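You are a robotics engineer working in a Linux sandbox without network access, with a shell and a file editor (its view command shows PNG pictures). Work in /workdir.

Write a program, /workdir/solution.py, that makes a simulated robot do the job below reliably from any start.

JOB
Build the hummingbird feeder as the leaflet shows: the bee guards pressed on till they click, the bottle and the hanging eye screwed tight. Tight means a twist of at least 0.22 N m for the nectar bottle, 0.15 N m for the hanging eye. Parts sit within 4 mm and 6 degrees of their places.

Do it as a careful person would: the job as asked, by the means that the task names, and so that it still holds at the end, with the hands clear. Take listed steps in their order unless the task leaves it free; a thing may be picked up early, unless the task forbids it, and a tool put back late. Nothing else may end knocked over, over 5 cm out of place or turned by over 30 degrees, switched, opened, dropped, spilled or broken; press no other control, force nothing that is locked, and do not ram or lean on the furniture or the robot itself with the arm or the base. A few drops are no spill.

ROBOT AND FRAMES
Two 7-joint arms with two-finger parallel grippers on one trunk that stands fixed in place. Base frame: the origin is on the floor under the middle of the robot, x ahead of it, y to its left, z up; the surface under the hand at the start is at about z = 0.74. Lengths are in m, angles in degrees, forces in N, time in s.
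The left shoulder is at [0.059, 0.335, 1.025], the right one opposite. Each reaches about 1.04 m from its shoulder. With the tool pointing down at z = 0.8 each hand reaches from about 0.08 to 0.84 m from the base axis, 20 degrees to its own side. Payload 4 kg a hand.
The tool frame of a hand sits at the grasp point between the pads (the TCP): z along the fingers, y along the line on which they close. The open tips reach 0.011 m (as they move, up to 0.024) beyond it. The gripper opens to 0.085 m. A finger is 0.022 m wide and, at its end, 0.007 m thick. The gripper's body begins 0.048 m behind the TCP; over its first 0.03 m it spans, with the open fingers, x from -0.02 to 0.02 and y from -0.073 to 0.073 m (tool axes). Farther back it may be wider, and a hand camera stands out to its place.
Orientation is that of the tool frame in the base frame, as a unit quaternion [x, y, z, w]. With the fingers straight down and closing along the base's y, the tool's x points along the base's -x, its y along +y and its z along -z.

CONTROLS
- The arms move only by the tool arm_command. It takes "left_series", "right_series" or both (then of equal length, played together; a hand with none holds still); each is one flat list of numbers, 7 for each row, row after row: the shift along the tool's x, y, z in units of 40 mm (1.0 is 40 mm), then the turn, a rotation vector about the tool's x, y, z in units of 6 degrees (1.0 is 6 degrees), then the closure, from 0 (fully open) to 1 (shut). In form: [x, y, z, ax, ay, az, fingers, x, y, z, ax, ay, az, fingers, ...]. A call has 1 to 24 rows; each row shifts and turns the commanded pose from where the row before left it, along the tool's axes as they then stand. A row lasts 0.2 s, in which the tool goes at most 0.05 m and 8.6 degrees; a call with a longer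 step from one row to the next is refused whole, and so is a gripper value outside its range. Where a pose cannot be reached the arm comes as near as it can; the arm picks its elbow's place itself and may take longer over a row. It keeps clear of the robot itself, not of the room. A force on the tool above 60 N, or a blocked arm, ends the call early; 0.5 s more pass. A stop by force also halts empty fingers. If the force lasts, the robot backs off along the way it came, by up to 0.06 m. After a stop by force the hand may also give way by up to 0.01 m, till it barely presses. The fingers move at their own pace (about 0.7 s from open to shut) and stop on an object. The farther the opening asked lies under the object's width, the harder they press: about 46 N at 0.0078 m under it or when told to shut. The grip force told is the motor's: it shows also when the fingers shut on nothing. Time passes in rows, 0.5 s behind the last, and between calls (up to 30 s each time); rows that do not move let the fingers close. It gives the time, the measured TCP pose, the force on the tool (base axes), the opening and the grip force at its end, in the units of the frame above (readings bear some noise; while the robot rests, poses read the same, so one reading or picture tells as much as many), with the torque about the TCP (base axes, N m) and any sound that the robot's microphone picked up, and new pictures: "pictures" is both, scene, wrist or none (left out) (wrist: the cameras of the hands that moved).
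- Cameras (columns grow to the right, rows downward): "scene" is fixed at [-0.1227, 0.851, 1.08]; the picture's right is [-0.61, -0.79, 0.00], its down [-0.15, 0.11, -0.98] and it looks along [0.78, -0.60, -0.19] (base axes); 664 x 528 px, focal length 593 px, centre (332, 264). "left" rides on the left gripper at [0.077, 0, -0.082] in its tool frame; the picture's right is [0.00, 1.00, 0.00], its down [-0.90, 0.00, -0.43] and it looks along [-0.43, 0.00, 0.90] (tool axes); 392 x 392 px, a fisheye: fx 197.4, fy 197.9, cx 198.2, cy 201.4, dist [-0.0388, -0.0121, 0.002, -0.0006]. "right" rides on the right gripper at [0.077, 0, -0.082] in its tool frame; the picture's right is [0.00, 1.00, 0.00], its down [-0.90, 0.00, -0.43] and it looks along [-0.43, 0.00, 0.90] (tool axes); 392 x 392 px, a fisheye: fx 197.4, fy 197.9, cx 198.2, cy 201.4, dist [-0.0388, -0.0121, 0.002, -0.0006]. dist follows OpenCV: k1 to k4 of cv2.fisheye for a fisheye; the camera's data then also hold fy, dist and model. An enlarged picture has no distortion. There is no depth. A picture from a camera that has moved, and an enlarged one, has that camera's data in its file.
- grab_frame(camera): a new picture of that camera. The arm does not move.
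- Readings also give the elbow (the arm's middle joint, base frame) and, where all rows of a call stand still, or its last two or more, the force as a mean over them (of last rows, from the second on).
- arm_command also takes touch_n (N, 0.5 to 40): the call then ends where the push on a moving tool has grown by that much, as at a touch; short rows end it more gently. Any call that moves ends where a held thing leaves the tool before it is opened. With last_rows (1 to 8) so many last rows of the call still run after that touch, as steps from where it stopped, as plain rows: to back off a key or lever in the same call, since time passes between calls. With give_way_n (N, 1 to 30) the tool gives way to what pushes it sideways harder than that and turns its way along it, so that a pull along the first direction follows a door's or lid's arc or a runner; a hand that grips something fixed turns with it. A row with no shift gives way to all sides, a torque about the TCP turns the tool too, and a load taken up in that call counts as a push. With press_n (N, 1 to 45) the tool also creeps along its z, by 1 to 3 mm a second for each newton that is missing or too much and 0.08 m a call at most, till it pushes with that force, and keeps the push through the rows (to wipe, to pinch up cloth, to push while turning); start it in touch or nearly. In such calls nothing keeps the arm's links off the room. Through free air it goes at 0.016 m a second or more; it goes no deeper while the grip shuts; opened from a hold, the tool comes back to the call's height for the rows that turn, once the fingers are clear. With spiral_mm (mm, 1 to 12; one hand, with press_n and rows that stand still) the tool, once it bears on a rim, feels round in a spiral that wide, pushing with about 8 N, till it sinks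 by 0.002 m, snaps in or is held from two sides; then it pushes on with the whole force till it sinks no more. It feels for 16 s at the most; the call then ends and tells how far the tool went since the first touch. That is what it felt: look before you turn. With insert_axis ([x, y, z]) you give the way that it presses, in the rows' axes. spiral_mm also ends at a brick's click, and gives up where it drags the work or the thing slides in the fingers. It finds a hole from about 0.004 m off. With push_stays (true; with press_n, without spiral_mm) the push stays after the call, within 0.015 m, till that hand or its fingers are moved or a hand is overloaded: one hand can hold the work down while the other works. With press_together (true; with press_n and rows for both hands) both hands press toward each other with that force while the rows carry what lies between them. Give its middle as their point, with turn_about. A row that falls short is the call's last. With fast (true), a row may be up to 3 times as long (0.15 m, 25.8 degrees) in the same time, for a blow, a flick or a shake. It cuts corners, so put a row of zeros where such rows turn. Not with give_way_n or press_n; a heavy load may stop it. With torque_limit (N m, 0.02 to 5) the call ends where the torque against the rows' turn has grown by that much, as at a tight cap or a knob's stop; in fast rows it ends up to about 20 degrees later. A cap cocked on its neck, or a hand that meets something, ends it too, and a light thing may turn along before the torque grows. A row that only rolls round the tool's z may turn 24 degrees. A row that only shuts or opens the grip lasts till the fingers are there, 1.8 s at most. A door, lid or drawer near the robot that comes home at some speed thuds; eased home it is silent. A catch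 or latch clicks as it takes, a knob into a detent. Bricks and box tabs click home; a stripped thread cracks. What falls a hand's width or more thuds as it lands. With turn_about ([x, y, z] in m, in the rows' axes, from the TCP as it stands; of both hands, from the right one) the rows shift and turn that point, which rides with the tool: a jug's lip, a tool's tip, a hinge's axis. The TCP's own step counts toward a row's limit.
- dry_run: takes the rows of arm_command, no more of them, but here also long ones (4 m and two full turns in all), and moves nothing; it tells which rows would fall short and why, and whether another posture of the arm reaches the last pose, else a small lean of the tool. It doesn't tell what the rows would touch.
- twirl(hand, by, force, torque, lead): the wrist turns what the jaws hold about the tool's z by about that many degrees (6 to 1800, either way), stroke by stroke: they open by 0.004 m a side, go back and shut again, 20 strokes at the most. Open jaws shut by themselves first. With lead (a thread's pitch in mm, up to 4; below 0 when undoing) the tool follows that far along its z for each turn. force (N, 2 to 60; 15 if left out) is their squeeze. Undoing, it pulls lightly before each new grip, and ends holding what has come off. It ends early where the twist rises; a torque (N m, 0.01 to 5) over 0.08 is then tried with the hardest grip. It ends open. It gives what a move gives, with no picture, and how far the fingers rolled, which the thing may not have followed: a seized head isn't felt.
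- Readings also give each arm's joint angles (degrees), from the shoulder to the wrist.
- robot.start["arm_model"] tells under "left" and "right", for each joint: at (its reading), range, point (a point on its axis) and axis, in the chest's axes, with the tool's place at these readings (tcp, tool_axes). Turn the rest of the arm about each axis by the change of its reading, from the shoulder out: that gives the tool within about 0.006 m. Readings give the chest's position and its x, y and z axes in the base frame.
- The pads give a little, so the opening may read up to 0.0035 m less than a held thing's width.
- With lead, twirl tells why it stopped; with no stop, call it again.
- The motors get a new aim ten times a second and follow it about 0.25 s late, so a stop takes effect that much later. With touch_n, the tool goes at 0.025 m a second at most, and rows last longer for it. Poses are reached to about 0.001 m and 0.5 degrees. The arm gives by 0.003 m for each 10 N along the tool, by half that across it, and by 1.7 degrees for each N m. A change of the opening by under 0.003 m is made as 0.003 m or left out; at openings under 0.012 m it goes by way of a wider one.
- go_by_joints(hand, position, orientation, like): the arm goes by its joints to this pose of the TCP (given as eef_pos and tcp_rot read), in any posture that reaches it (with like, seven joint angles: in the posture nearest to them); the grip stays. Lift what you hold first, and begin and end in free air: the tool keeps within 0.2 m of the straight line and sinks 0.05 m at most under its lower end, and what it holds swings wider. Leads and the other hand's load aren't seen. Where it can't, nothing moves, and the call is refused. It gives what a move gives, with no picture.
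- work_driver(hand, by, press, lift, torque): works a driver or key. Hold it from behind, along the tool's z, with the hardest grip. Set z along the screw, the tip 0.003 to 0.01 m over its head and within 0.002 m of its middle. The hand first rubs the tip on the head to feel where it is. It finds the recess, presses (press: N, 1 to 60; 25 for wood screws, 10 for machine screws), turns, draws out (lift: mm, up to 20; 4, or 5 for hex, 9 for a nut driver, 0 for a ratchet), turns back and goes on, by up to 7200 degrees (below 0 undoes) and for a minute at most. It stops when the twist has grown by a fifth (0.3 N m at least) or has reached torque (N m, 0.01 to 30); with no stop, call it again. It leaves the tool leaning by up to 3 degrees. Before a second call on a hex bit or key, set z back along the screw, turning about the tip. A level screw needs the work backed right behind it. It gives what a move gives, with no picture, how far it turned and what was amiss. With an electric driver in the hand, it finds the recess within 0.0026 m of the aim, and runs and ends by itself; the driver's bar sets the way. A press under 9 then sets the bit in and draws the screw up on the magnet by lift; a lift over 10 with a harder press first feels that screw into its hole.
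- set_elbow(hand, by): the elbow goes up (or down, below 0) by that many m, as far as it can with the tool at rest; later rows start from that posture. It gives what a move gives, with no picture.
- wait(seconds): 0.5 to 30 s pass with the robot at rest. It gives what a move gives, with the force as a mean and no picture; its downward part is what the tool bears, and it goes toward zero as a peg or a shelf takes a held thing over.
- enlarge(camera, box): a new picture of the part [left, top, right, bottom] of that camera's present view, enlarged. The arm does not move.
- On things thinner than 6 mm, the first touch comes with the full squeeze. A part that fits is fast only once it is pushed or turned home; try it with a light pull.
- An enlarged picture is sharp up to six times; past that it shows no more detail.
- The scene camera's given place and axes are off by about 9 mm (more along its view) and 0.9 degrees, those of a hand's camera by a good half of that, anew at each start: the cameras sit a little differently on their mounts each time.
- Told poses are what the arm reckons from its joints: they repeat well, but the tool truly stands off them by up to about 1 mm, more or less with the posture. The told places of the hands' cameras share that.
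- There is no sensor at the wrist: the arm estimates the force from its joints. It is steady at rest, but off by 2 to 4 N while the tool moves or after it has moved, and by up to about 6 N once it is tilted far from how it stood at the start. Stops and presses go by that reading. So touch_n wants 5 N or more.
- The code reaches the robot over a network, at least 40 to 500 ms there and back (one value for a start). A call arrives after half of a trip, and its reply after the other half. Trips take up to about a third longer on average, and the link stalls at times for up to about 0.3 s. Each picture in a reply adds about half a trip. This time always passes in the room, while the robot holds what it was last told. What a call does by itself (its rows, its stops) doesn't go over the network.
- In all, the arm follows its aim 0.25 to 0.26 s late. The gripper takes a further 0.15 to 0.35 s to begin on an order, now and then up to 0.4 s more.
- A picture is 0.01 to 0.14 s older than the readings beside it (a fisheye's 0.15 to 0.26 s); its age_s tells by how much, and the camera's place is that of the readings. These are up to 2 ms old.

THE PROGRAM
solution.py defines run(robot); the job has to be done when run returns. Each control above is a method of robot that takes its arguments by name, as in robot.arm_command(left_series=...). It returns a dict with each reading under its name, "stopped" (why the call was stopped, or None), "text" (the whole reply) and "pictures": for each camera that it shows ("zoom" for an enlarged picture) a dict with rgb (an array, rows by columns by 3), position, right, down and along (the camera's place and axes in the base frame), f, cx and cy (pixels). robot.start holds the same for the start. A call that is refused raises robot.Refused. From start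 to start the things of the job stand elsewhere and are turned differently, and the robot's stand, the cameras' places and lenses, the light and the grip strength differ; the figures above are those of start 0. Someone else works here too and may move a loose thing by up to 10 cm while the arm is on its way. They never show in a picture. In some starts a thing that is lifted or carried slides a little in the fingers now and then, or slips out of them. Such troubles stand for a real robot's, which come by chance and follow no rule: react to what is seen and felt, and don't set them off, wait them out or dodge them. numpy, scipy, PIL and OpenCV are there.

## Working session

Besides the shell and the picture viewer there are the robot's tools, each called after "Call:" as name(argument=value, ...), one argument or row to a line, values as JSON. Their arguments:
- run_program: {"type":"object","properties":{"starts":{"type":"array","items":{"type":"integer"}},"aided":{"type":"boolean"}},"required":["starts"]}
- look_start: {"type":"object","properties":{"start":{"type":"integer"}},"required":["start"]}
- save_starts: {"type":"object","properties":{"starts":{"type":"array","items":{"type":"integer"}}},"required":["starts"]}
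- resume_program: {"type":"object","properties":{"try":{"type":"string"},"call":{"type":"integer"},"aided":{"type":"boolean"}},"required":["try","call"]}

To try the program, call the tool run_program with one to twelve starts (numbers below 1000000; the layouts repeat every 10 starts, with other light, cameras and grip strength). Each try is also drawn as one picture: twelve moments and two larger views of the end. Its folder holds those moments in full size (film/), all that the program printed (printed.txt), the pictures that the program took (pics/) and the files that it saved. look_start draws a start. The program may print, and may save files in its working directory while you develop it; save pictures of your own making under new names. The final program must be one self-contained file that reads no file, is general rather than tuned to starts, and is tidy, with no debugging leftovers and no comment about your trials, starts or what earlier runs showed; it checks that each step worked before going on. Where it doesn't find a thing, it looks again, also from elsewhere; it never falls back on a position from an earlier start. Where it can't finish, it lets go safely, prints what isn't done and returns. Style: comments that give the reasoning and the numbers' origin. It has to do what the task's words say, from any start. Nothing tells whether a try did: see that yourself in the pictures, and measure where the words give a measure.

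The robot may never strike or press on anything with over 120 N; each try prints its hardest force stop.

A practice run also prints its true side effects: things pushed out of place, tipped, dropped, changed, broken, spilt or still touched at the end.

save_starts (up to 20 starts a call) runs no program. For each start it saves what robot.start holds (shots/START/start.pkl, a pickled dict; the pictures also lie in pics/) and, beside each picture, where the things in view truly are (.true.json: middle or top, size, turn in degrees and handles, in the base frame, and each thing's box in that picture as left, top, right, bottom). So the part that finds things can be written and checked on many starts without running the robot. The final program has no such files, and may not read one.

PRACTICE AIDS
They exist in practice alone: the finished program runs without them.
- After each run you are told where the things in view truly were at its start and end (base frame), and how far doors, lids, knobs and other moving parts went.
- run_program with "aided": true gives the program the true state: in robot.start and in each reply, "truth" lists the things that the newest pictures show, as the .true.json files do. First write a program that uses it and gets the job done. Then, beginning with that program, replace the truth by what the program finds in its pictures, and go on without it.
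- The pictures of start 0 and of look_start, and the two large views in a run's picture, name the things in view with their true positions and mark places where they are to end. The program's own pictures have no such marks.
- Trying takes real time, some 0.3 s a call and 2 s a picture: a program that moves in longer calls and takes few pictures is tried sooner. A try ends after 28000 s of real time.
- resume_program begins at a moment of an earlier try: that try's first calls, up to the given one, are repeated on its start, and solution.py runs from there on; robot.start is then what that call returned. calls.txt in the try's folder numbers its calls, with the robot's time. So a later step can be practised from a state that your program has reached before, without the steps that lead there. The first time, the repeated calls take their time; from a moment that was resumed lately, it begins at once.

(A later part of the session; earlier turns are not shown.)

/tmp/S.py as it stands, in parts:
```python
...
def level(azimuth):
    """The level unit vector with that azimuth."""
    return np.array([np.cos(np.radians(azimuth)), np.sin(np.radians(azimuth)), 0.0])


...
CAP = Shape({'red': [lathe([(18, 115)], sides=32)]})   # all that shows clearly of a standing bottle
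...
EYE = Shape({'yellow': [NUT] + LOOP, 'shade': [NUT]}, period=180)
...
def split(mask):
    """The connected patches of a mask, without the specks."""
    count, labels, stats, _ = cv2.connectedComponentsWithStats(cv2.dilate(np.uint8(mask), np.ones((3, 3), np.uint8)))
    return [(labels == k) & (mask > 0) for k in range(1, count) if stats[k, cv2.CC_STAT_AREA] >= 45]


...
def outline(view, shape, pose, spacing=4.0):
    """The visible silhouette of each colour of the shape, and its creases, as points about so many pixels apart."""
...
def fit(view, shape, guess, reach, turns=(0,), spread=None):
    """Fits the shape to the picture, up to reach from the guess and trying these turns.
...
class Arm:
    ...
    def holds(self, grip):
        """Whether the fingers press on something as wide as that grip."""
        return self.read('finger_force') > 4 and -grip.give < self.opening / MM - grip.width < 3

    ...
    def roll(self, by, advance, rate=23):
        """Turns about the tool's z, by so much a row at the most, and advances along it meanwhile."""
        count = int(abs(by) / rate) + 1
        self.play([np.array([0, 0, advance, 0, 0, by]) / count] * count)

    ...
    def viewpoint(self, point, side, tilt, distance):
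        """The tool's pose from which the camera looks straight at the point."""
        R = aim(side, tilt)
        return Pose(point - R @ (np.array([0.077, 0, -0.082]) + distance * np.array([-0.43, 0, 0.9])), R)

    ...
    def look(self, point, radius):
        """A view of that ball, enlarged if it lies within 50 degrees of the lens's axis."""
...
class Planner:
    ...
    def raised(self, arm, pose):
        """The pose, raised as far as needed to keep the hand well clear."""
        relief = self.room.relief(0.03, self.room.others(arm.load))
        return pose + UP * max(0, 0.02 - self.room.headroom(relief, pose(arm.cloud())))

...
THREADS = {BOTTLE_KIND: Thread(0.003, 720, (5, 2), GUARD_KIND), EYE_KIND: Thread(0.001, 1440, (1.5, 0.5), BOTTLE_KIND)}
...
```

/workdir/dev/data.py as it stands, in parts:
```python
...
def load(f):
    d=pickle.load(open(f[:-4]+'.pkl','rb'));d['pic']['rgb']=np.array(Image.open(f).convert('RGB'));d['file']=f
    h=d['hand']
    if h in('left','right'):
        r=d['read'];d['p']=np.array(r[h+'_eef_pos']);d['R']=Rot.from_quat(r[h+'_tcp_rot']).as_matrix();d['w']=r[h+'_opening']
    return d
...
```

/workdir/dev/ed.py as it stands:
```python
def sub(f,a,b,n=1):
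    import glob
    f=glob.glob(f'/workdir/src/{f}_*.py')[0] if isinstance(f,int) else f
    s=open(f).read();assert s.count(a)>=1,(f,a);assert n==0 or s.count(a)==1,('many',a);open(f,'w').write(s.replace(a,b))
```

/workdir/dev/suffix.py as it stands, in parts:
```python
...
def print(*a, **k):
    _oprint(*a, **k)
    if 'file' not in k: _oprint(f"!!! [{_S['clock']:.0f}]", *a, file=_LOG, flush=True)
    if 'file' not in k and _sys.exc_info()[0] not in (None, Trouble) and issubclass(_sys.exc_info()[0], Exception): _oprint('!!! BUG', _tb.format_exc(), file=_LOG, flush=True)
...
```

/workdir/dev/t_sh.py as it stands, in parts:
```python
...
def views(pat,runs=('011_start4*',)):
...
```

```bash
cd /workdir/dev; cat > /tmp/e.py <<'E'
from ed import sub
sub(7, '''            poses = [self.plan.raised(arm, arm.viewpoint(mark.middle + aside * level(heading), heading + side, 0, far))
                     for side, far, aside in ((-90, 0.27, 0.05), (-90, 0.15, 0), (90, 0.15, 0), (90, 0.27, -0.07))]
''', '''            # In the far views the mark is once left and once right in the picture, which tells the camera's roll.
            poses = [self.plan.raised(arm, arm.viewpoint(mark.middle - aside * level(heading), heading + side, 0, far))
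                     for side, far, aside in ((-90, 0.27, 0.07), (-90, 0.15, 0), (90, 0.15, 0), (90, 0.27, 0.07))]
''')
E
PYTHONPATH=. python3 /tmp/e.py; cd ..; grep -n "!!!" runs/025_start126/log.txt | cut -c1-200; sed -n 1,40p runs/025_start126/log.txt | cut -c1-170; grep -h "PARTS" runs/02[58]_start*/log.txt | grep -o "flo(4[0-9][0-9],[-0-9]*[/0-9]*)" | sort | uniq -c; grep -l "flo(4[0-9][0-9]" runs/02[458]_start*/log.txt
```

```text
58:!!! [80] feeder base: the left camera could not be checked
277:!!! [329] flower: stopped in row 6 (right hand): the held thing left the tool; the commanded pose is now the measured one
598:!!! [783] hanging eye: stopped in row 7 (left hand): the held thing left the tool; the commanded pose is now the measured one
624:!!! [819] hanging eye: stopped in row 5 (left hand): the held thing left the tool; the commanded pose is now the measured one
742:!!! [999] The feeder is built.
#1 [7] begin>survey>jump l n=0 p=499.3,420.1,1040.5 yaw=-0 tilt=25.0 F=-0.4,-1.5,-1.2 T=0.30,-0.21,0.00 w=85.2 gf=0 q=-22,5,-6,108,-9,43,22  
#2 [16] begin>survey>jump r n=0 p=500.0,-200.6,1040.0 yaw=-0 tilt=25.1 F=0.3,1.5,-0.1 T=-0.20,0.01,0.00 w=85.2 gf=0 q=9,7,-15,106,16,45,-33  
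#15 begin>survey>calibrate>look enlarge cpu=2.0
#17 [24] begin>survey>calibrate>go>glide r n=15 p=601.4,-344.4,907.5 yaw=-87 tilt=0.0 F=-0.6,2.9,0.8 T=-0.29,-0.17,0.04 w=85.2 gf=0 q=3,38,9,78,-6,64,-81  
#20 [27] begin>survey>calibrate>go>glide r n=7 p=548.1,-294.4,800.1 yaw=-87 tilt=0.1 F=0.5,2.3,2.0 T=-0.36,0.04,0.11 w=85.2 gf=0 q=9,41,8,97,-8,43,-84  
#23 [33] begin>survey>calibrate>go>glide r n=24 p=550.5,-319.0,810.6 yaw=79 tilt=-0.0 F=1.0,3.1,-0.1 T=-0.38,0.16,0.00 w=85.2 gf=0 q=-21,46,-36,94,33,50,50  
#24 [34] begin>survey>calibrate>go>glide r n=4 p=550.9,-320.3,800.0 yaw=93 tilt=0.0 F=1.6,2.7,2.0 T=-0.45,0.14,0.05 w=85.2 gf=0 q=-23,49,-40,95,38,51,61  
#27 [36] begin>survey>calibrate>go>glide r n=6 p=476.7,-272.9,907.7 yaw=93 tilt=0.0 F=0.9,0.2,0.8 T=-0.10,0.12,0.17 w=85.2 gf=0 q=-24,32,-48,102,28,58,59  
   fit@15 calibrate FLOWER s=0.96 n=115 c=549.7,-310.4,737.5 lean=0 yaw=15.5 moved=0.2,-2.7,-9.5
   fit@18 calibrate FLOWER s=0.95 n=159 c=552.4,-302.7,736.0 lean=0 yaw=87.2 moved=2.9,5.0,-11.0
   fit@21 calibrate FLOWER s=0.47 n=154 c=552.3,-304.5,739.1 lean=0 yaw=52.3 moved=2.8,3.2,-7.9
   fit@25 calibrate FLOWER s=0.89 n=149 c=553.9,-320.8,734.9 lean=0 yaw=16.0 moved=4.4,-13.1,-12.1
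   fit@28 calibrate FLOWER s=0.75 n=152 c=553.8,-320.6,734.8 lean=0 yaw=20.8 moved=4.3,-12.9,-12.2
   fit@15 calibrate FLOWER s=0.94 n=116 c=549.7,-310.5,737.1 lean=0 yaw=15.4 moved=0.0,-0.1,-0.4
   fit@18 calibrate FLOWER s=0.93 n=159 c=552.4,-302.6,735.9 lean=0 yaw=15.4 moved=-0.0,0.1,-0.1
   fit@21 calibrate FLOWER s=0.94 n=149 c=552.3,-302.8,735.5 lean=0 yaw=15.3 moved=-0.0,1.7,-3.6
   fit@25 calibrate FLOWER s=0.95 n=145 c=553.9,-320.6,735.1 lean=0 yaw=15.2 moved=-0.0,0.2,0.3
   fit@28 calibrate FLOWER s=0.95 n=152 c=553.4,-320.1,735.8 lean=0 yaw=15.3 moved=-0.3,0.5,1.0
   fit@15 calibrate FLOWER s=0.92 n=118 c=553.1,-311.7,747.0 lean=0 yaw=14.7 moved=0.1,-0.1,0.0
   fit@18 calibrate FLOWER s=0.91 n=158 c=553.0,-311.4,747.0 lean=0 yaw=14.7 moved=-0.1,0.2,0.0
   fit@21 calibrate FLOWER s=0.93 n=149 c=553.0,-311.7,747.0 lean=0 yaw=14.7 moved=0.0,-0.1,0.0
   fit@25 calibrate FLOWER s=0.91 n=146 c=553.1,-311.7,747.0 lean=0 yaw=14.6 moved=0.1,-0.1,0.0
   fit@28 calibrate FLOWER s=0.95 n=150 c=552.9,-311.6,747.0 lean=0 yaw=14.7 moved=-0.1,0.0,0.0
   fit@15 calibrate FLOWER s=0.90 n=117 c=553.1,-311.7,747.0 lean=0 yaw=14.6 moved=0.1,-0.1,0.0
   fit@18 calibrate FLOWER s=0.91 n=158 c=553.0,-311.4,747.0 lean=0 yaw=14.7 moved=-0.0,0.2,0.0
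   fit@21 calibrate FLOWER s=0.93 n=149 c=553.0,-311.7,747.0 lean=0 yaw=14.7 moved=0.0,-0.1,0.0
   fit@25 calibrate FLOWER s=0.92 n=145 c=553.1,-311.7,747.0 lean=0 yaw=14.7 moved=0.1,-0.1,0.0
   fit@28 calibrate FLOWER s=0.95 n=150 c=552.9,-311.6,747.0 lean=0 yaw=14.8 moved=-0.1,0.0,0.0
   fit@15 calibrate FLOWER s=0.89 n=118 c=553.2,-311.7,747.0 lean=0 yaw=14.7 moved=0.1,-0.1,0.0
   fit@18 calibrate FLOWER s=0.91 n=159 c=553.0,-311.4,747.0 lean=0 yaw=14.7 moved=-0.0,0.2,0.0
   fit@21 calibrate FLOWER s=0.93 n=149 c=553.0,-311.7,747.0 lean=0 yaw=14.7 moved=0.0,-0.1,0.0
   fit@25 calibrate FLOWER s=0.92 n=145 c=553.1,-311.7,747.0 lean=0 yaw=14.7 moved=0.1,-0.1,0.0
   fit@28 calibrate FLOWER s=0.95 n=150 c=552.9,-311.6,747.0 lean=0 yaw=14.8 moved=-0.1,0.0,0.0
   MOUNT right 8.93,0.02,-13.40,-0.17,0.29,0.59 gains 0.89,0.89,0.86
#30 [41] begin>survey>travel>park>go>glide r n=18 p=398.6,-559.5,1000.2 yaw=-21 tilt=0.3 F=-0.3,0.7,1.4 T=-0.16,0.04,0.13 w=85.2 gf=0 q=-49,17,-20,96,6,68,8  
#32 [44] begin>survey>travel>go>glide l n=9 p=499.4,139.7,1040.2 yaw=-0 tilt=25.0 F=-1.0,0.6,-2.9 T=0.02,-0.14,-0.04 w=85.2 gf=0 q=9,12,-27,102,26,50,-48  
#38 begin>survey>calibrate>look enlarge cpu=1.7
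#40 [51] begin>survey>calibrate>go>glide l n=20 p=468.1,-66.3,908.7 yaw=-131 tilt=-0.1 F=0.0,-0.4,-2.0 T=0.32,0.14,-0.11 w=85.2 gf=0 q=20,52,-52,70,40,76,60  
#43 [53] begin>survey>calibrate>go>glide l n=5 p=462.9,5.4,829.8 yaw=-131 tilt=-0.2 F=-0.4,-1.1,-1.5 T=0.13,-0.24,-0.02 w=85.2 gf=0 q=11,53,-52,88,45,62,57  
#46 [59] begin>survey>calibrate>go>glide l n=24 p=449.4,-12.7,830.1 yaw=36 tilt=-0.3 F=-1.5,-0.6,-2.6 T=0.19,-0.10,0.01 w=85.2 gf=0 q=35,42,-10,88,8,51,-83  
      2 flo(452,215)
      1 flo(455,-4)
      1 flo(459,-272)
runs/024_start106/log.txt
runs/024_start108/log.txt
runs/024_start113/log.txt
runs/024_start115/log.txt
runs/025_start123/log.txt
runs/025_start126/log.txt
runs/028_start138/log.txt
```

```bash
cd /workdir; sed -n 41,60p runs/025_start126/log.txt | cut -c1-170; for r in 024_start106 024_start108 024_start113 024_start115 025_start123 025_start126 028_start138; do echo $r $(grep -h PARTS runs/$r/log.txt | grep -o "flo(4[0-9][0-9],[-0-9]*[/0-9]*)" | sort -u); done; cat dev/rf.py; cat > /tmp/q2.py <<'E'
import pickle,sys,numpy as np
for run in sys.argv[1:]:
    f=open('runs/'+run+'/fits.pkl','rb');L=[]
    try:
        while True:L.append(pickle.load(f))
    except EOFError:pass
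    for i,r in enumerate(L):
        p=r['pose'][0]
        if 'recognise' in r['chain'] and r['shape']=='FLOWER' and p[0]<0.48 and r['support']>0.3:
            print(run,i,r['n'],r['chain'][-60:],np.round(p*1e3).astype(int),round(r['support'],2),'eye',np.round(r['eye']*1e3))
E
python3 /tmp/q2.py 024_start106 024_start108 024_start113 024_start115 025_start123 025_start126 028_start138
```

```text
#47 [60] begin>survey>calibrate>go>glide l n=3 p=447.7,-14.1,829.8 yaw=50 tilt=-0.4 F=-1.5,0.2,-1.2 T=0.09,-0.09,-0.01 w=85.2 gf=0 q=38,42,-6,88,5,50,-94  
#50 [62] begin>survey>calibrate>go>glide l n=5 p=427.5,71.9,908.4 yaw=49 tilt=0.1 F=-0.6,-0.1,-0.9 T=0.23,-0.12,-0.06 w=85.2 gf=0 q=30,28,-6,98,4,55,-88  
   fit@38 calibrate FLOWER s=0.23 n=61 c=450.0,-13.9,745.0 lean=0 yaw=81.9 moved=-5.3,-10.0,-2.0
   fit@41 calibrate FLOWER s=0.14 n=162 c=446.5,-6.1,737.3 lean=0 yaw=34.0 moved=-8.8,-2.2,-9.7
   fit@44 calibrate FLOWER s=0.11 n=159 c=442.5,14.4,740.2 lean=0 yaw=33.6 moved=-12.9,18.4,-6.8
   fit@48 calibrate FLOWER s=0.18 n=163 c=446.0,-7.2,751.7 lean=0 yaw=35.3 moved=-9.3,-3.2,4.7
   fit@51 calibrate FLOWER s=0.14 n=185 c=443.2,9.8,782.2 lean=0 yaw=58.7 moved=-12.1,13.8,35.2
#55 [68] begin>survey>calibrate>go>glide l n=22 p=595.3,249.3,904.4 yaw=-95 tilt=-0.2 F=-0.6,-0.7,-1.1 T=0.11,-0.04,-0.11 w=85.2 gf=0 q=-13,45,-42,77,31,69,64  
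#58 [70] begin>survey>calibrate>go>glide l n=7 p=549.0,305.2,795.0 yaw=-95 tilt=-0.2 F=-1.0,1.0,-0.9 T=0.05,-0.23,0.04 w=85.2 gf=0 q=-20,48,-37,95,37,49,62  
#61 [76] begin>survey>calibrate>go>glide l n=24 p=548.0,281.0,811.7 yaw=77 tilt=-0.2 F=0.7,-0.4,-0.9 T=0.14,0.11,-0.12 w=85.2 gf=0 q=11,40,8,96,-8,44,-76  
#62 [78] begin>survey>calibrate>go>glide l n=3 p=547.5,280.2,796.5 yaw=85 tilt=-0.2 F=-0.8,0.1,-0.6 T=0.03,-0.13,0.11 w=85.2 gf=0 q=12,42,10,97,-10,43,-82  
#65 [80] begin>survey>calibrate>go>glide l n=6 p=482.6,338.4,904.8 yaw=85 tilt=-0.1 F=-0.1,-0.7,-1.2 T=0.24,0.12,-0.10 w=85.2 gf=0 q=7,24,11,104,-6,52,-78  
   fit@53 calibrate GASKET s=0.97 n=49 c=542.6,291.6,732.3 lean=0 yaw=-1.4 moved=-6.0,-1.1,-10.7 fish
   fit@56 calibrate GASKET s=0.96 n=270 c=555.2,279.5,738.8 lean=0 yaw=-1.0 moved=6.7,-13.2,-4.2
   fit@59 calibrate GASKET s=0.00 n=266 c=548.5,292.7,743.0 lean=0 yaw=0.0 moved=0.0,0.0,0.0
   fit@63 calibrate GASKET s=0.05 n=242 c=563.4,271.6,744.5 lean=0 yaw=-4.4 moved=14.8,-21.1,1.5
   fit@66 calibrate GASKET s=0.06 n=266 c=559.5,273.7,749.1 lean=0 yaw=-9.2 moved=10.9,-18.9,6.1
!!! [80] feeder base: the left camera could not be checked
   PARTS 21 bot(530,-28/90) gua(652,-21) gua(559,-137) flo(530,-209) eye(743,-79/105) flo(917,-196) flo(759,-175) gua(697,-228) gua(651,-233) flo(621,-379) flo(549,-308) 
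#68 [86] begin>survey>jump l n=0 p=499.4,420.1,1040.3 yaw=-0 tilt=25.0 F=-0.4,-1.0,-2.4 T=0.21,-0.16,-0.10 w=85.2 gf=0 q=-23,5,-7,108,-9,43,21  
024_start106 flo(457,252)
024_start108 flo(456,299/180)
024_start113 flo(455,312)
024_start115 flo(451,-218/60) flo(451,-258/60) flo(497,-481)
025_start123 flo(452,215)
025_start126 flo(455,-4)
028_start138 flo(459,-272)
"""Replay tools for the fits of real runs."""
import sys,glob,json,pickle,os,time
from PIL import Image
exec(''.join(open(f).read() for f in sorted(glob.glob('/workdir/src/[1234]_*.py'))))
def records(run,start):
    out=[]
    with open(f'/workdir/runs/{run}_start{start}/fits.pkl','rb') as f:
        while True:
            try: r=pickle.load(f)
            except Exception: break
            r['dir']=f'/workdir/runs/{run}_start{start}';r['start']=start;out.append(r)
    return out
@lru_cache
def index(d):
    calls=[int(l.split()[0]) for l in open(d+'/calls.txt') if l.split()[-1] in ('enlarge','grab_frame')]
    files=sorted((x for x in glob.glob(d+'/pics/*.png') if '/000_' not in x),key=lambda x:int(os.path.basename(x).split('_')[0]))
    if len(calls)>len(files):
        files=files[1:]; calls=calls[-len(files):]; calls=[c-calls[0]+2 for c in calls]
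    return dict(zip(calls,files))
def picture(d,n):
    f=index(d)[n]
    j=json.load(open(f[:-4]+'.json'));j['rgb']=np.array(Image.open(f).convert('RGB'))
    for k in ('position','right','down','along'): j[k]=np.array(j[k])
    return j
def view_of(r,hidden=True):
    v=View(picture(r['dir'],r['n']),Pose(*r['tool']),r['opening'],np.zeros(6),r.get('gains',1))
    v.eye,v.axes=r['eye'],r['axes']
    if hidden and r['hidden'] is not None:
        v.hidden=np.unpackbits(r['hidden'])[:v.size[0]*v.size[1]].reshape(v.size[::-1]).astype(np.uint8)
    return v
def draw(v,items,k=1.5,text=''):
    im=cv2.resize(v.picture['rgb'],None,fx=k,fy=k,interpolation=cv2.INTER_CUBIC)
    hid=cv2.resize(v.hidden,im.shape[1::-1],interpolation=cv2.INTER_NEAREST)
    cs,_=cv2.findContours(hid,cv2.RETR_LIST,cv2.CHAIN_APPROX_NONE);cv2.drawContours(im,cs,-1,(255,0,255),1)
    for shape,pose in items:
        for c in outline(v,shape,pose,4.0):
            off,w=find_edges(v,c,2.0)
            for u,o,ww in zip(c.pixels,off,w):
                col=(0,255,255) if abs(o)<1.5 and ww>0.5 else (0,0,255) if ww<0.5 else (255,128,0)
                cv2.circle(im,tuple(int(x) for x in (u+0.5)*k*16-8),14,col,-1,cv2.LINE_AA,4)
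    cv2.putText(im,text,(4,18),0,0.5,(255,255,255),1)
    return im
def sheet(ims,cols,out='/tmp/m1.png',w=None):
    w=w or max(i.shape[1] for i in ims)
    ims=[cv2.resize(i,(w,w),interpolation=cv2.INTER_AREA) for i in ims]
    while len(ims)%cols: ims.append(np.zeros_like(ims[0]))
    Image.fromarray(np.vstack([np.hstack(ims[i:i+cols]) for i in range(0,len(ims),cols)])).save(out)
TRUE={'BASE':'feeder base','POSTS':'feeder base','NECK':'feeder base','STUD':'nectar bottle','RING':'perch ring','GASKET':'gasket','FLOWER':'feeder flower','GUARD':'bee guard','CAP':'nectar bottle','BOTTLE':'nectar bottle','MOAT':'ant moat','EYE':'hanging eye','CROWN':'hanging eye'}
def true_of(r,point=None,name=None):
    T=[t for t in r['truth'] or [] if t['name']==(name or TRUE.get(r['shape']))]
    p=Pose(*r['pose']).p if point is None else point
    return min(T,key=lambda t:apart(np.array(t['centre']),p)) if T else None
if __name__=='__main__':
    # rf.py run cols w start:n[:SHAPE] ...
    ims=[];cache={}
    for a in sys.argv[4:]:
        s,n,*sh=a.split(':')
        if s not in cache: cache[s]=records(sys.argv[1],s)
        R=[r for r in cache[s] if r['n']==int(n) and (not sh or r['shape']==sh[0])]
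        if not R:
            ims.append(picture(f'/workdir/runs/{sys.argv[1]}_start{s}',int(n))['rgb']);continue
        r=max(R,key=lambda r:r['support'])
        ims.append(draw(view_of(r),[(globals()[r['shape']],Pose(*r['pose']))],text=f"{a} {r['shape']} {r['support']:.2f}"))
    sheet(ims,int(sys.argv[2]),w=int(sys.argv[3]))
024_start106 190 66 fit_ring>put_on>fetch>take>confirm>notice>recognise>identify [447 369 754] 0.36 eye [602. 574. 908.]
024_start106 191 66 fit_ring>put_on>fetch>take>confirm>notice>recognise>identify [446 381 749] 0.41 eye [602. 574. 908.]
024_start106 237 128 t_gasket>put_on>fetch>take>confirm>notice>recognise>identify [457 252 740] 0.6 eye [623. 291. 909.]
024_start106 238 128 t_gasket>put_on>fetch>take>confirm>notice>recognise>identify [445 250 754] 0.76 eye [623. 291. 909.]
024_start106 239 128 t_gasket>put_on>fetch>take>confirm>notice>recognise>identify [468 250 749] 0.42 eye [623. 291. 909.]
024_start106 240 128 t_gasket>put_on>fetch>take>confirm>notice>recognise>identify [459  30 740] 0.35 eye [623. 291. 909.]
024_start106 242 128 t_gasket>put_on>fetch>take>confirm>notice>recognise>identify [469  37 749] 0.53 eye [623. 291. 909.]
024_start106 303 256 screw_on>put_on>fetch>take>confirm>notice>recognise>identify [447 359 754] 0.4 eye [637. 446. 892.]
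024_start108 96 29 begin>survey>calibrate>notice>recognise>identify [ 450 -522  740] 0.48 eye [ 592. -280.  989.]
024_start108 97 29 begin>survey>calibrate>notice>recognise>identify [ 447 -525  754] 0.35 eye [ 592. -280.  989.]
024_start108 98 29 begin>survey>calibrate>notice>recognise>identify [ 456 -523  749] 0.39 eye [ 592. -280.  989.]
024_start108 146 50 begin>survey>take_in>notice>recognise>identify [446 -67 740] 0.31 eye [ 535.  140. 1146.]
024_start108 147 50 begin>survey>take_in>notice>recognise>identify [445 -65 754] 0.36 eye [ 535.  140. 1146.]
024_start108 148 50 begin>survey>take_in>notice>recognise>identify [452 -68 749] 0.42 eye [ 535.  140. 1146.]
024_start108 259 50 begin>survey>take_in>notice>recognise>identify [448 -59 740] 0.36 eye [ 534.  141. 1137.]
024_start108 260 50 begin>survey>take_in>notice>recognise>identify [446 -56 754] 0.34 eye [ 534.  141. 1137.]
024_start108 261 50 begin>survey>take_in>notice>recognise>identify [454 -61 749] 0.39 eye [ 534.  141. 1137.]
024_start108 329 104 recover>overlook>notice>recognise>identify [456 306 754] 0.36 eye [ 730.  224. 1012.]
024_start108 330 104 recover>overlook>notice>recognise>identify [450 306 749] 0.31 eye [ 730.  224. 1012.]
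024_start108 422 229 recover>overlook>notice>recognise>identify [456 299 754] 0.5 eye [ 752.  361. 1011.]
024_start108 423 229 recover>overlook>notice>recognise>identify [466 303 749] 0.52 eye [ 752.  361. 1011.]
024_start113 260 117 recover>overlook>notice>recognise>identify [453 263 740] 0.36 eye [ 647.  258. 1032.]
024_start113 261 117 recover>overlook>notice>recognise>identify [447 268 754] 0.37 eye [ 647.  258. 1032.]
024_start113 262 117 recover>overlook>notice>recognise>identify [446 264 749] 0.33 eye [ 647.  258. 1032.]
024_start113 322 174 t_gasket>put_on>fetch>take>confirm>notice>recognise>identify [445 167 754] 0.36 eye [611. 169. 902.]
024_start113 348 222 recover>overlook>notice>recognise>identify [451 178 740] 0.38 eye [ 637.  100. 1033.]
024_start113 350 222 recover>overlook>notice>recognise>identify [456 187 749] 0.34 eye [ 637.  100. 1033.]
024_start113 378 256 recover>overlook>notice>recognise>identify [455 312 740] 0.34 eye [ 651.  319. 1033.]
024_start113 379 256 recover>overlook>notice>recognise>identify [447 311 754] 0.47 eye [ 651.  319. 1033.]
024_start113 380 256 recover>overlook>notice>recognise>identify [446 312 749] 0.42 eye [ 651.  319. 1033.]
024_start115 316 221 screw_on>put_on>fetch>find>take_in>notice>recognise>identify [ 447 -130  754] 0.36 eye [ 554. -127. 1144.]
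024_start115 319 221 screw_on>put_on>fetch>find>take_in>notice>recognise>identify [ 447 -254  754] 0.4 eye [ 554. -127. 1144.]
024_start115 320 221 screw_on>put_on>fetch>find>take_in>notice>recognise>identify [ 452 -252  749] 0.57 eye [ 554. -127. 1144.]
024_start115 412 303 screw_on>put_on>fetch>find>take_in>notice>recognise>identify [ 455 -387  749] 0.31 eye [ 555. -127. 1143.]
024_start115 486 390 screw_on>put_on>fetch>find>take_in>notice>recognise>identify [ 459 -212  749] 0.46 eye [ 553. -337. 1142.]
024_start115 551 454 screw_on>put_on>fetch>find>take_in>notice>recognise>identify [ 460 -116  749] 0.38 eye [ 557. -126. 1142.]
024_start115 562 459 screw_on>put_on>fetch>find>take_in>notice>recognise>identify [ 459 -214  749] 0.53 eye [ 554. -328. 1143.]
024_start115 626 536 screw_on>put_on>fetch>find>take_in>notice>recognise>identify [ 447 -213  754] 0.39 eye [ 554.  -87. 1143.]
024_start115 627 536 screw_on>put_on>fetch>find>take_in>notice>recognise>identify [ 452 -212  749] 0.6 eye [ 554.  -87. 1143.]
024_start115 662 602 screw_on>put_on>fetch>find>take_in>notice>recognise>identify [447 -54 754] 0.32 eye [ 556.  226. 1142.]
024_start115 739 707 screw_on>put_on>fetch>find>take_in>notice>recognise>identify [ 449 -307  740] 0.31 eye [ 554. -311. 1143.]
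025_start123 44 8 begin>survey>take_in>notice>recognise>identify [449 220 740] 0.53 eye [ 536.  419. 1146.]
025_start123 45 8 begin>survey>take_in>notice>recognise>identify [442 214 754] 0.36 eye [ 536.  419. 1146.]
025_start123 46 8 begin>survey>take_in>notice>recognise>identify [453 224 749] 0.42 eye [ 536.  419. 1146.]
025_start123 94 35 begin>survey>take_in>notice>recognise>identify [447 -58 740] 0.31 eye [ 536.  140. 1146.]
025_start123 95 35 begin>survey>take_in>notice>recognise>identify [445 -55 754] 0.37 eye [ 536.  140. 1146.]
025_start123 96 35 begin>survey>take_in>notice>recognise>identify [453 -60 749] 0.48 eye [ 536.  140. 1146.]
025_start123 108 37 begin>survey>take_in>notice>recognise>identify [446 -80 740] 0.38 eye [ 536.  140. 1146.]
025_start123 170 35 begin>survey>take_in>notice>recognise>identify [447 -56 754] 0.35 eye [ 535.  138. 1135.]
025_start123 171 35 begin>survey>take_in>notice>recognise>identify [456 -53 749] 0.5 eye [ 535.  138. 1135.]
025_start123 180 8 begin>survey>take_in>notice>recognise>identify [452 215 740] 0.48 eye [ 535.  418. 1134.]
025_start123 181 8 begin>survey>take_in>notice>recognise>identify [448 221 754] 0.4 eye [ 535.  418. 1134.]
025_start123 182 8 begin>survey>take_in>notice>recognise>identify [454 216 749] 0.38 eye [ 535.  418. 1134.]
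025_start123 183 37 begin>survey>take_in>notice>recognise>identify [450 -80 740] 0.36 eye [ 535.  138. 1135.]
025_start123 185 37 begin>survey>take_in>notice>recognise>identify [444 -83 749] 0.33 eye [ 535.  138. 1135.]
025_start123 290 258 t_flower>put_on>fetch>take>confirm>notice>recognise>identify [ 456 -158  740] 0.6 eye [ 744. -113.  929.]
025_start123 291 258 t_flower>put_on>fetch>take>confirm>notice>recognise>identify [ 450 -158  754] 0.6 eye [ 744. -113.  929.]
025_start123 292 258 t_flower>put_on>fetch>take>confirm>notice>recognise>identify [ 453 -168  749] 0.77 eye [ 744. -113.  929.]
025_start123 301 294 t_flower>put_on>fetch>take>confirm>notice>recognise>identify [456 190 740] 0.43 eye [623. -64. 920.]
025_start123 303 294 t_flower>put_on>fetch>take>confirm>notice>recognise>identify [460 187 749] 0.53 eye [623. -64. 920.]
025_start126 12 6 begin>survey>take_in>notice>recognise>identify [450 267 740] 0.48 eye [ 536.  420. 1146.]
025_start126 13 6 begin>survey>take_in>notice>recognise>identify [449 264 754] 0.48 eye [ 536.  420. 1146.]
025_start126 14 6 begin>survey>take_in>notice>recognise>identify [459 264 749] 0.35 eye [ 536.  420. 1146.]
025_start126 106 35 begin>survey>take_in>notice>recognise>identify [451 -11 740] 0.47 eye [ 535.  140. 1147.]
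025_start126 107 35 begin>survey>take_in>notice>recognise>identify [450 -12 754] 0.31 eye [ 535.  140. 1147.]
025_start126 108 35 begin>survey>take_in>notice>recognise>identify [449  -5 749] 0.44 eye [ 535.  140. 1147.]
025_start126 117 37 begin>survey>take_in>notice>recognise>identify [455  -4 740] 0.65 eye [ 535.  140. 1147.]
025_start126 118 37 begin>survey>take_in>notice>recognise>identify [452 -10 754] 0.66 eye [ 535.  140. 1147.]
025_start126 119 37 begin>survey>take_in>notice>recognise>identify [458 -11 749] 0.58 eye [ 535.  140. 1147.]
025_start126 242 102 begin>survey>take_in>notice>recognise>identify [451 -11 740] 0.51 eye [ 536.  140. 1146.]
025_start126 243 102 begin>survey>take_in>notice>recognise>identify [449 -11 754] 0.41 eye [ 536.  140. 1146.]
025_start126 244 102 begin>survey>take_in>notice>recognise>identify [444  -9 749] 0.44 eye [ 536.  140. 1146.]
025_start126 259 104 begin>survey>take_in>notice>recognise>identify [452  -8 740] 0.73 eye [ 536.  140. 1146.]
025_start126 260 104 begin>survey>take_in>notice>recognise>identify [452 -10 754] 0.67 eye [ 536.  140. 1146.]
025_start126 261 104 begin>survey>take_in>notice>recognise>identify [447  -5 749] 0.82 eye [ 536.  140. 1146.]
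025_start126 329 102 begin>survey>take_in>notice>recognise>identify [448 -23 740] 0.48 eye [ 533.  133. 1148.]
025_start126 330 102 begin>survey>take_in>notice>recognise>identify [448 -24 754] 0.47 eye [ 533.  133. 1148.]
025_start126 331 102 begin>survey>take_in>notice>recognise>identify [446 -18 749] 0.43 eye [ 533.  133. 1148.]
025_start126 362 104 begin>survey>take_in>notice>recognise>identify [452 -17 740] 0.55 eye [ 533.  133. 1148.]
025_start126 363 104 begin>survey>take_in>notice>recognise>identify [447 -22 754] 0.69 eye [ 533.  133. 1148.]
025_start126 465 453 screw_on>put_on>fetch>take>confirm>notice>recognise>identify [447  11 754] 0.36 eye [610. -38. 915.]
025_start126 466 453 screw_on>put_on>fetch>take>confirm>notice>recognise>identify [445   7 749] 0.41 eye [610. -38. 915.]
025_start126 469 453 screw_on>put_on>fetch>take>confirm>notice>recognise>identify [449 -89 749] 0.36 eye [610. -38. 915.]
025_start126 523 635 recover>overlook>notice>recognise>identify [461 413 740] 0.31 eye [ 718.  353. 1022.]
025_start126 525 635 recover>overlook>notice>recognise>identify [472 402 749] 0.34 eye [ 718.  353. 1022.]
025_start126 528 638 screw_on>put_on>fetch>take>confirm>notice>recognise>identify [464 160 749] 0.5 eye [678. 309. 927.]
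028_start138 23 6 begin>survey>take_in>notice>recognise>identify [405 298 740] 0.7 eye [ 535.  420. 1146.]
028_start138 24 6 begin>survey>take_in>notice>recognise>identify [403 293 754] 0.61 eye [ 535.  420. 1146.]
028_start138 25 6 begin>survey>take_in>notice>recognise>identify [416 295 749] 0.69 eye [ 535.  420. 1146.]
028_start138 58 12 begin>survey>take_in>notice>recognise>identify [ 456 -356  740] 0.58 eye [ 535. -201. 1147.]
028_start138 59 12 begin>survey>take_in>notice>recognise>identify [ 456 -345  754] 0.3 eye [ 535. -201. 1147.]
028_start138 60 12 begin>survey>take_in>notice>recognise>identify [ 452 -352  749] 0.37 eye [ 535. -201. 1147.]
028_start138 63 12 begin>survey>take_in>notice>recognise>identify [ 463 -306  749] 0.42 eye [ 535. -201. 1147.]
028_start138 131 37 begin>survey>take_in>notice>recognise>identify [447 -75 740] 0.32 eye [ 535.  140. 1146.]
028_start138 132 37 begin>survey>take_in>notice>recognise>identify [443 -91 754] 0.31 eye [ 535.  140. 1146.]
028_start138 133 37 begin>survey>take_in>notice>recognise>identify [441 -73 749] 0.35 eye [ 535.  140. 1146.]
028_start138 186 6 begin>survey>take_in>notice>recognise>identify [408 295 740] 0.74 eye [ 535.  418. 1144.]
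028_start138 187 6 begin>survey>take_in>notice>recognise>identify [407 294 754] 0.44 eye [ 535.  418. 1144.]
028_start138 188 6 begin>survey>take_in>notice>recognise>identify [419 291 749] 0.55 eye [ 535.  418. 1144.]
028_start138 238 12 begin>survey>take_in>notice>recognise>identify [ 450 -366  740] 0.5 eye [ 534. -206. 1153.]
028_start138 240 12 begin>survey>take_in>notice>recognise>identify [ 444 -364  749] 0.45 eye [ 534. -206. 1153.]
028_start138 243 12 begin>survey>take_in>notice>recognise>identify [ 450 -312  749] 0.45 eye [ 534. -206. 1153.]
028_start138 251 37 begin>survey>take_in>notice>recognise>identify [446 -74 754] 0.31 eye [ 535.  138. 1144.]
028_start138 316 103 recover>review>overlook>notice>recognise>identify [450 -84 740] 0.64 eye [ 588. -169. 1046.]
028_start138 317 103 recover>review>overlook>notice>recognise>identify [451 -61 754] 0.42 eye [ 588. -169. 1046.]
028_start138 318 103 recover>review>overlook>notice>recognise>identify [456 -51 749] 0.62 eye [ 588. -169. 1046.]
028_start138 321 109 recover>review>overlook>notice>recognise>identify [ 457 -148  740] 0.4 eye [ 727. -324. 1031.]
028_start138 322 109 recover>review>overlook>notice>recognise>identify [ 461 -151  754] 0.35 eye [ 727. -324. 1031.]
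028_start138 323 109 recover>review>overlook>notice>recognise>identify [ 463 -148  749] 0.53 eye [ 727. -324. 1031.]
028_start138 327 110 recover>review>overlook>notice>recognise>identify [ 459 -272  740] 0.56 eye [ 727. -324. 1031.]
028_start138 328 110 recover>review>overlook>notice>recognise>identify [ 450 -274  754] 0.47 eye [ 727. -324. 1031.]
028_start138 329 110 recover>review>overlook>notice>recognise>identify [ 452 -265  749] 0.44 eye [ 727. -324. 1031.]
028_start138 445 427 it_guard>put_on>fetch>take>confirm>notice>recognise>identify [ 460 -405  740] 0.45 eye [ 719. -251.  938.]
028_start138 446 427 it_guard>put_on>fetch>take>confirm>notice>recognise>identify [ 451 -393  754] 0.47 eye [ 719. -251.  938.]
028_start138 447 427 it_guard>put_on>fetch>take>confirm>notice>recognise>identify [ 471 -374  749] 0.51 eye [ 719. -251.  938.]
028_start138 455 464 it_guard>put_on>fetch>take>confirm>notice>recognise>identify [ 452 -316  740] 0.33 eye [618. -28. 936.]
028_start138 456 464 it_guard>put_on>fetch>take>confirm>notice>recognise>identify [ 446 -310  754] 0.49 eye [618. -28. 936.]
028_start138 466 503 screw_on>put_on>fetch>take>confirm>notice>recognise>identify [450 200 754] 0.39 eye [685. 386. 989.]
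028_start138 467 503 screw_on>put_on>fetch>take>confirm>notice>recognise>identify [461 204 749] 0.36 eye [685. 386. 989.]
```

```bash
cd /workdir; for s in EYE GUARD FLOWER GASKET RING CAP MOAT; do echo -n "$s: "; grep -h "line_up $s " runs/02[2-8]_start*/log.txt | grep -o "s=[0-9.]*" | cut -c3- | sort -n | awk '{a[NR]=$1} END{printf "n=%d  ",NR; for(i=1;i<=10;i++) printf "%s ",a[i]; print " median",a[int(NR/2)]}'; done; grep -n "line_up EYE" runs/028_start136/log.txt runs/025_start12*/log.txt | cut -c1-170
```

```text
EYE: n=24  0.35 0.36 0.43 0.43 0.46 0.46 0.47 0.49 0.50 0.51  median 0.54
GUARD: n=158  0.57 0.58 0.59 0.59 0.60 0.61 0.61 0.61 0.62 0.62  median 0.71
FLOWER: n=151  0.40 0.48 0.54 0.55 0.59 0.60 0.62 0.62 0.62 0.64  median 0.85
GASKET: n=43  0.73 0.73 0.75 0.76 0.77 0.78 0.79 0.79 0.80 0.81  median 0.85
RING: n=45  0.46 0.78 0.80 0.82 0.82 0.82 0.83 0.84 0.84 0.84  median 0.87
CAP: n=34  0.36 0.41 0.41 0.41 0.41 0.42 0.42 0.43 0.43 0.44  median 0.49
MOAT: n=25  0.54 0.71 0.72 0.72 0.73 0.75 0.75 0.76 0.76 0.77  median 0.79
runs/028_start136/log.txt:565:   fit@559 line_up EYE s=0.35 n=196 c=705.3,138.3,952.6 lean=0 yaw=109.9 moved=0.2,-0.2,0.0
runs/028_start136/log.txt:586:   fit@581 line_up EYE s=0.55 n=134 c=671.9,144.8,951.0 lean=0 yaw=43.6 moved=0.5,0.2,0.0
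runs/025_start121/log.txt:533:   fit@508 line_up EYE s=0.46 n=135 c=617.1,223.2,950.9 lean=0 yaw=-48.5 moved=-0.1,1.3,0.0
runs/025_start122/log.txt:500:   fit@491 line_up EYE s=0.54 n=128 c=732.2,268.7,950.3 lean=0 yaw=-52.6 moved=-0.4,-0.2,0.0
runs/025_start123/log.txt:575:   fit@573 line_up EYE s=0.58 n=144 c=720.9,231.2,949.8 lean=0 yaw=113.0 moved=-0.4,-1.0,0.0
runs/025_start124/log.txt:512:   fit@501 line_up EYE s=0.56 n=140 c=728.5,247.1,950.7 lean=0 yaw=113.8 moved=-0.8,0.1,0.0
runs/025_start126/log.txt:642:   fit@646 line_up EYE s=0.68 n=110 c=667.8,114.5,952.1 lean=0 yaw=143.2 moved=1.0,0.8,0.0
runs/025_start127/log.txt:573:   fit@567 line_up EYE s=0.60 n=107 c=693.3,134.6,951.4 lean=0 yaw=31.7 moved=-0.2,0.6,0.0
runs/025_start128/log.txt:559:   fit@557 line_up EYE s=0.56 n=188 c=701.6,162.8,954.1 lean=0 yaw=-150.2 moved=-0.1,0.6,0.0
runs/025_start129/log.txt:506:   fit@492 line_up EYE s=0.47 n=162 c=715.7,177.7,951.2 lean=0 yaw=40.8 moved=0.1,0.6,0.0
```

```bash
cd /workdir; export OMP_NUM_THREADS=1 OPENBLAS_NUM_THREADS=1; grep -H "line_up EYE\|line_up CAP" runs/02[2-8]_start*/log.txt | awk '{print $6,$1,$3,$5,$7,$11}' | sort | head -14; python3 dev/rf.py 028 3 480 136:559:EYE 136:581:EYE $(grep -H "line_up EYE" runs/028_start*/log.txt | awk '{print $6,$1,$3}' | sort | sed -n 2,5p | sed -E 's/.*start([0-9]+).*fit@([0-9]+)/\1:\2:EYE/')
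```

```text
n=107 runs/025_start127/log.txt: line_up s=0.60 c=693.3,134.6,951.4 
n=110 runs/025_start126/log.txt: line_up s=0.68 c=667.8,114.5,952.1 
n=111 runs/023_start100/log.txt: line_up s=0.67 c=698.3,235.9,952.2 TRUE
n=113 runs/028_start139/log.txt: line_up s=0.62 c=719.9,199.3,952.9 
n=127 runs/028_start132/log.txt: line_up s=0.57 c=730.4,249.8,950.5 
n=128 runs/025_start122/log.txt: line_up s=0.54 c=732.2,268.7,950.3 
n=130 runs/023_start94/log.txt: line_up s=0.49 c=693.1,259.1,950.4 TRUE
n=134 runs/028_start136/log.txt: line_up s=0.55 c=671.9,144.8,951.0 
n=135 runs/025_start121/log.txt: line_up s=0.46 c=617.1,223.2,950.9 
n=138 runs/023_start99/log.txt: line_up s=0.50 c=681.4,183.5,950.9 TRUE
n=138 runs/028_start133/log.txt: line_up s=0.56 c=713.2,208.1,951.2 
n=140 runs/025_start124/log.txt: line_up s=0.56 c=728.5,247.1,950.7 
n=142 runs/028_start131/log.txt: line_up s=0.51 c=615.5,225.0,951.5 
n=143 runs/028_start130/log.txt: line_up s=0.53 c=699.2,227.5,950.6 Traceback (most recent call last):
  File "/workdir/dev/rf.py", line 57, in <module>
    s,n,*sh=a.split(':')
    ^^^^^^^
ValueError: not enough values to unpack (expected at least 2, got 1)
```

View /tmp/m1.png

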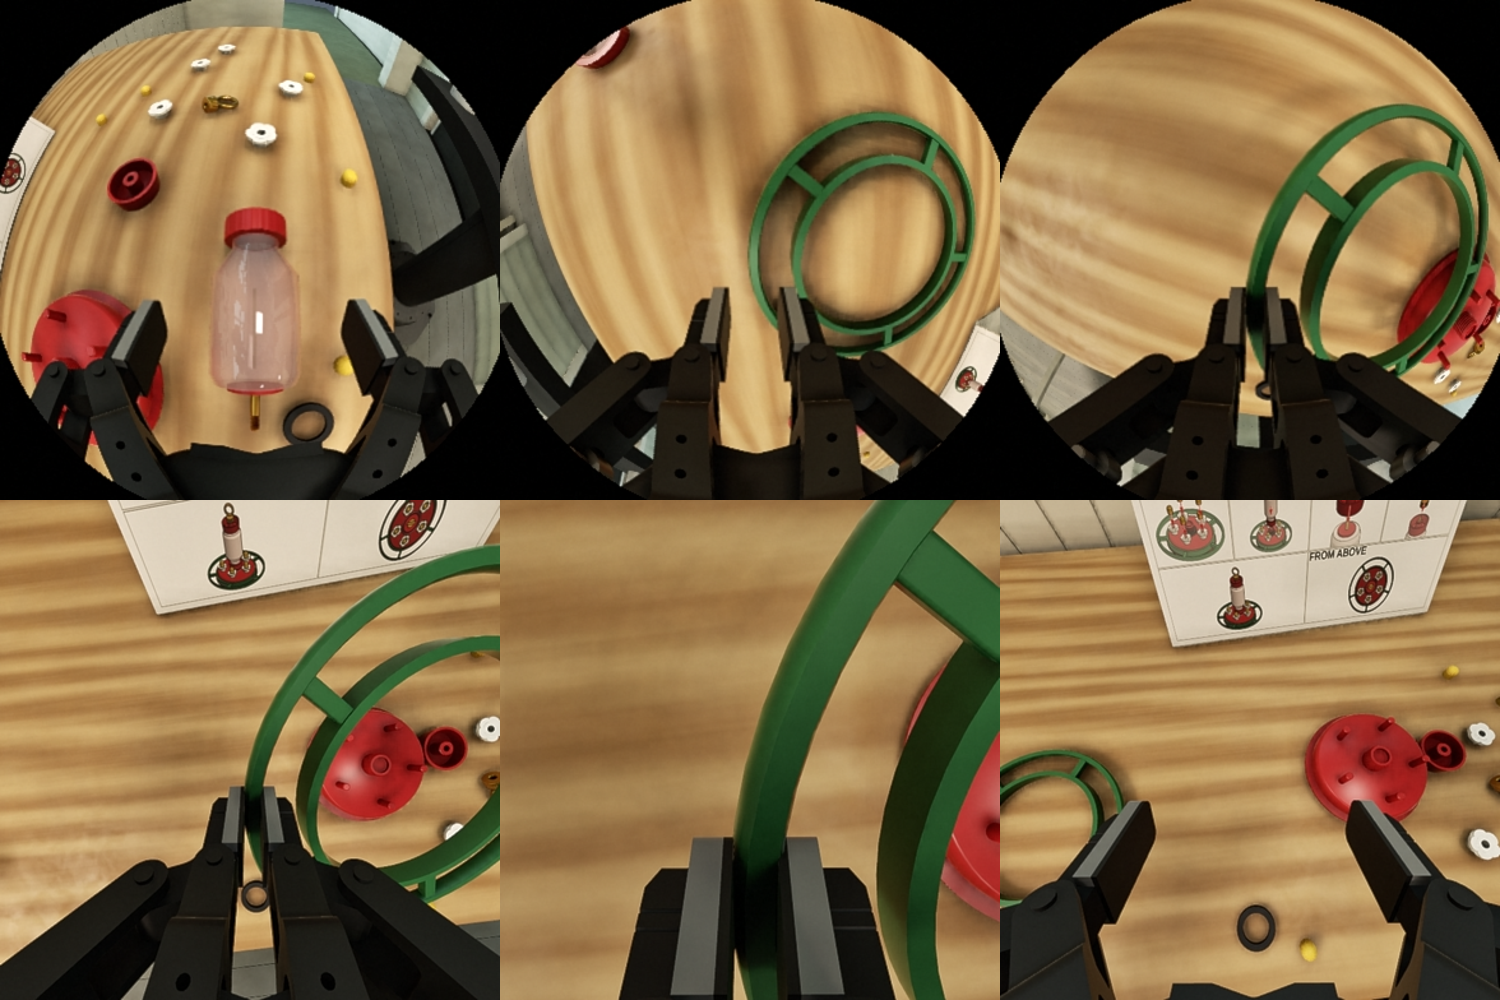

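```bash
cd /workdir; export OMP_NUM_THREADS=1 OPENBLAS_NUM_THREADS=1; python3 - <<'E' > /tmp/list.txt
import glob,re
L=[]
for f in glob.glob('runs/02[2-8]_start*/log.txt'):
    for l in open(f):
        m=re.search(r'fit@(\d+) line_up (EYE|CAP) s=([\d.]+).*moved=(\S+)',l)
        if m: L.append((m[2],float(m[3]),f.split('/')[1],m[1],m[4]))
for k in ('EYE','CAP'):
    for x in sorted(x for x in L if x[0]==k)[:7]: print(*x)
E
cat /tmp/list.txt; rm /tmp/m1.png; python3 dev/rf.py 028 3 440 $(grep " 028_" /tmp/list.txt | awk '{sub("028_start","",$3); print $3":"$4":"$1}' | head -6)
```

```text
EYE 0.35 028_start136 559 0.2,-0.2,0.0
EYE 0.36 028_start140 492 -0.4,-1.1,0.0
EYE 0.43 028_start135 484 -0.5,-0.6,0.0
EYE 0.43 028_start138 626 -0.6,-1.2,0.0
EYE 0.46 025_start121 508 -0.1,1.3,0.0
EYE 0.46 028_start137 524 0.3,1.6,0.0
EYE 0.47 025_start129 492 0.1,0.6,0.0
CAP 0.36 025_start126 483 0.8,0.5,0.0
CAP 0.41 024_start108 268 0.3,-1.3,0.0
CAP 0.41 025_start128 443 1.1,-0.9,0.0
CAP 0.41 028_start136 439 -0.3,-0.4,0.0
CAP 0.41 028_start137 405 -1.3,-0.9,0.0
CAP 0.42 028_start139 344 -0.9,-0.7,0.0
CAP 0.42 028_start140 377 -1.4,-1.1,0.0
```

View /tmp/m1.png

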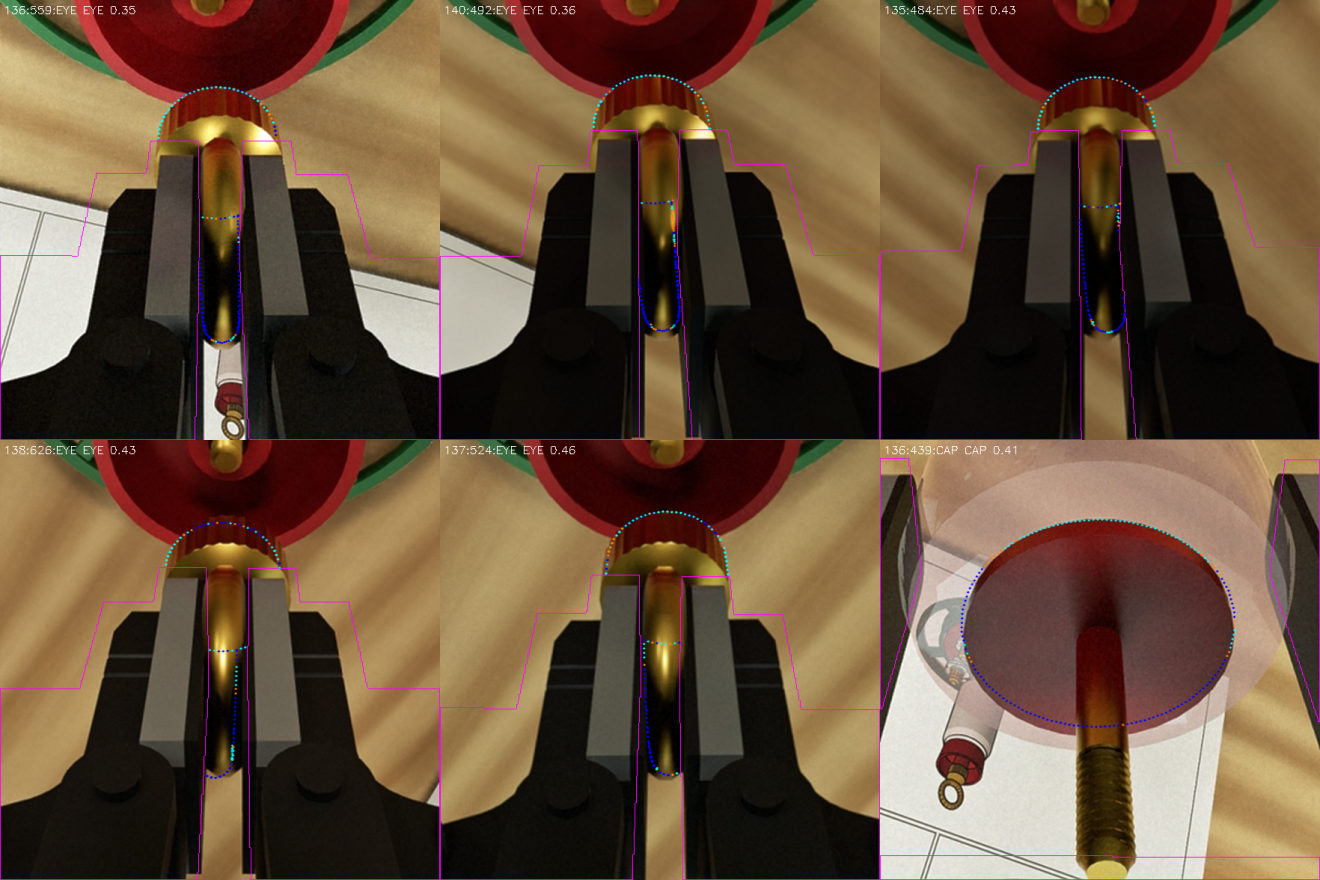

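```bash
cd /workdir/dev; cat > /tmp/e.py <<'E'
from ed import sub
sub(7, '''        if found.support < 0.35 or not arm.holds(grasp.grip):
''', '''        # In the shade of the fingers, the eye and the bottle's cap show only about half of their outline.
        if found.support < (0.25 if kind in THREADS else 0.35) or not arm.holds(grasp.grip):
''')
sub(7, '''                views.append(arm.look(mark.middle, 0.04))
''', '''                views.append(arm.look(mark.middle, 0.05))
''')
sub(7, '''            fits = [fit(view, shape, mark.pose, 0.022, turns, spread) for view in views]
''', '''            fits = [fit(view, shape, mark.pose, 0.03, turns, spread) for view in views]
''')
E
PYTHONPATH=. python3 /tmp/e.py; cd ..; awk 'length>120 {print FILENAME":"FNR": "length}' src/*.py; python3 -m pyflakes --version 2>/dev/null; cat src/[1-7]_*.py | grep -n -i "start [0-9]\|trial\|run [0-9]\|earlier\|seen in\|practice\|layout" 
```

```text
src/2_shapes.py:103: 121
src/3_vision.py:278: 121
src/3_vision.py:279: 123
src/4_room.py:267: 121
src/4_room.py:271: 125
src/5_arm.py:204: 121
src/6_plan.py:160: 121
src/7_job.py:114: 121
src/7_job.py:546: 121
1594:        for arm, seen in views.items():
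```

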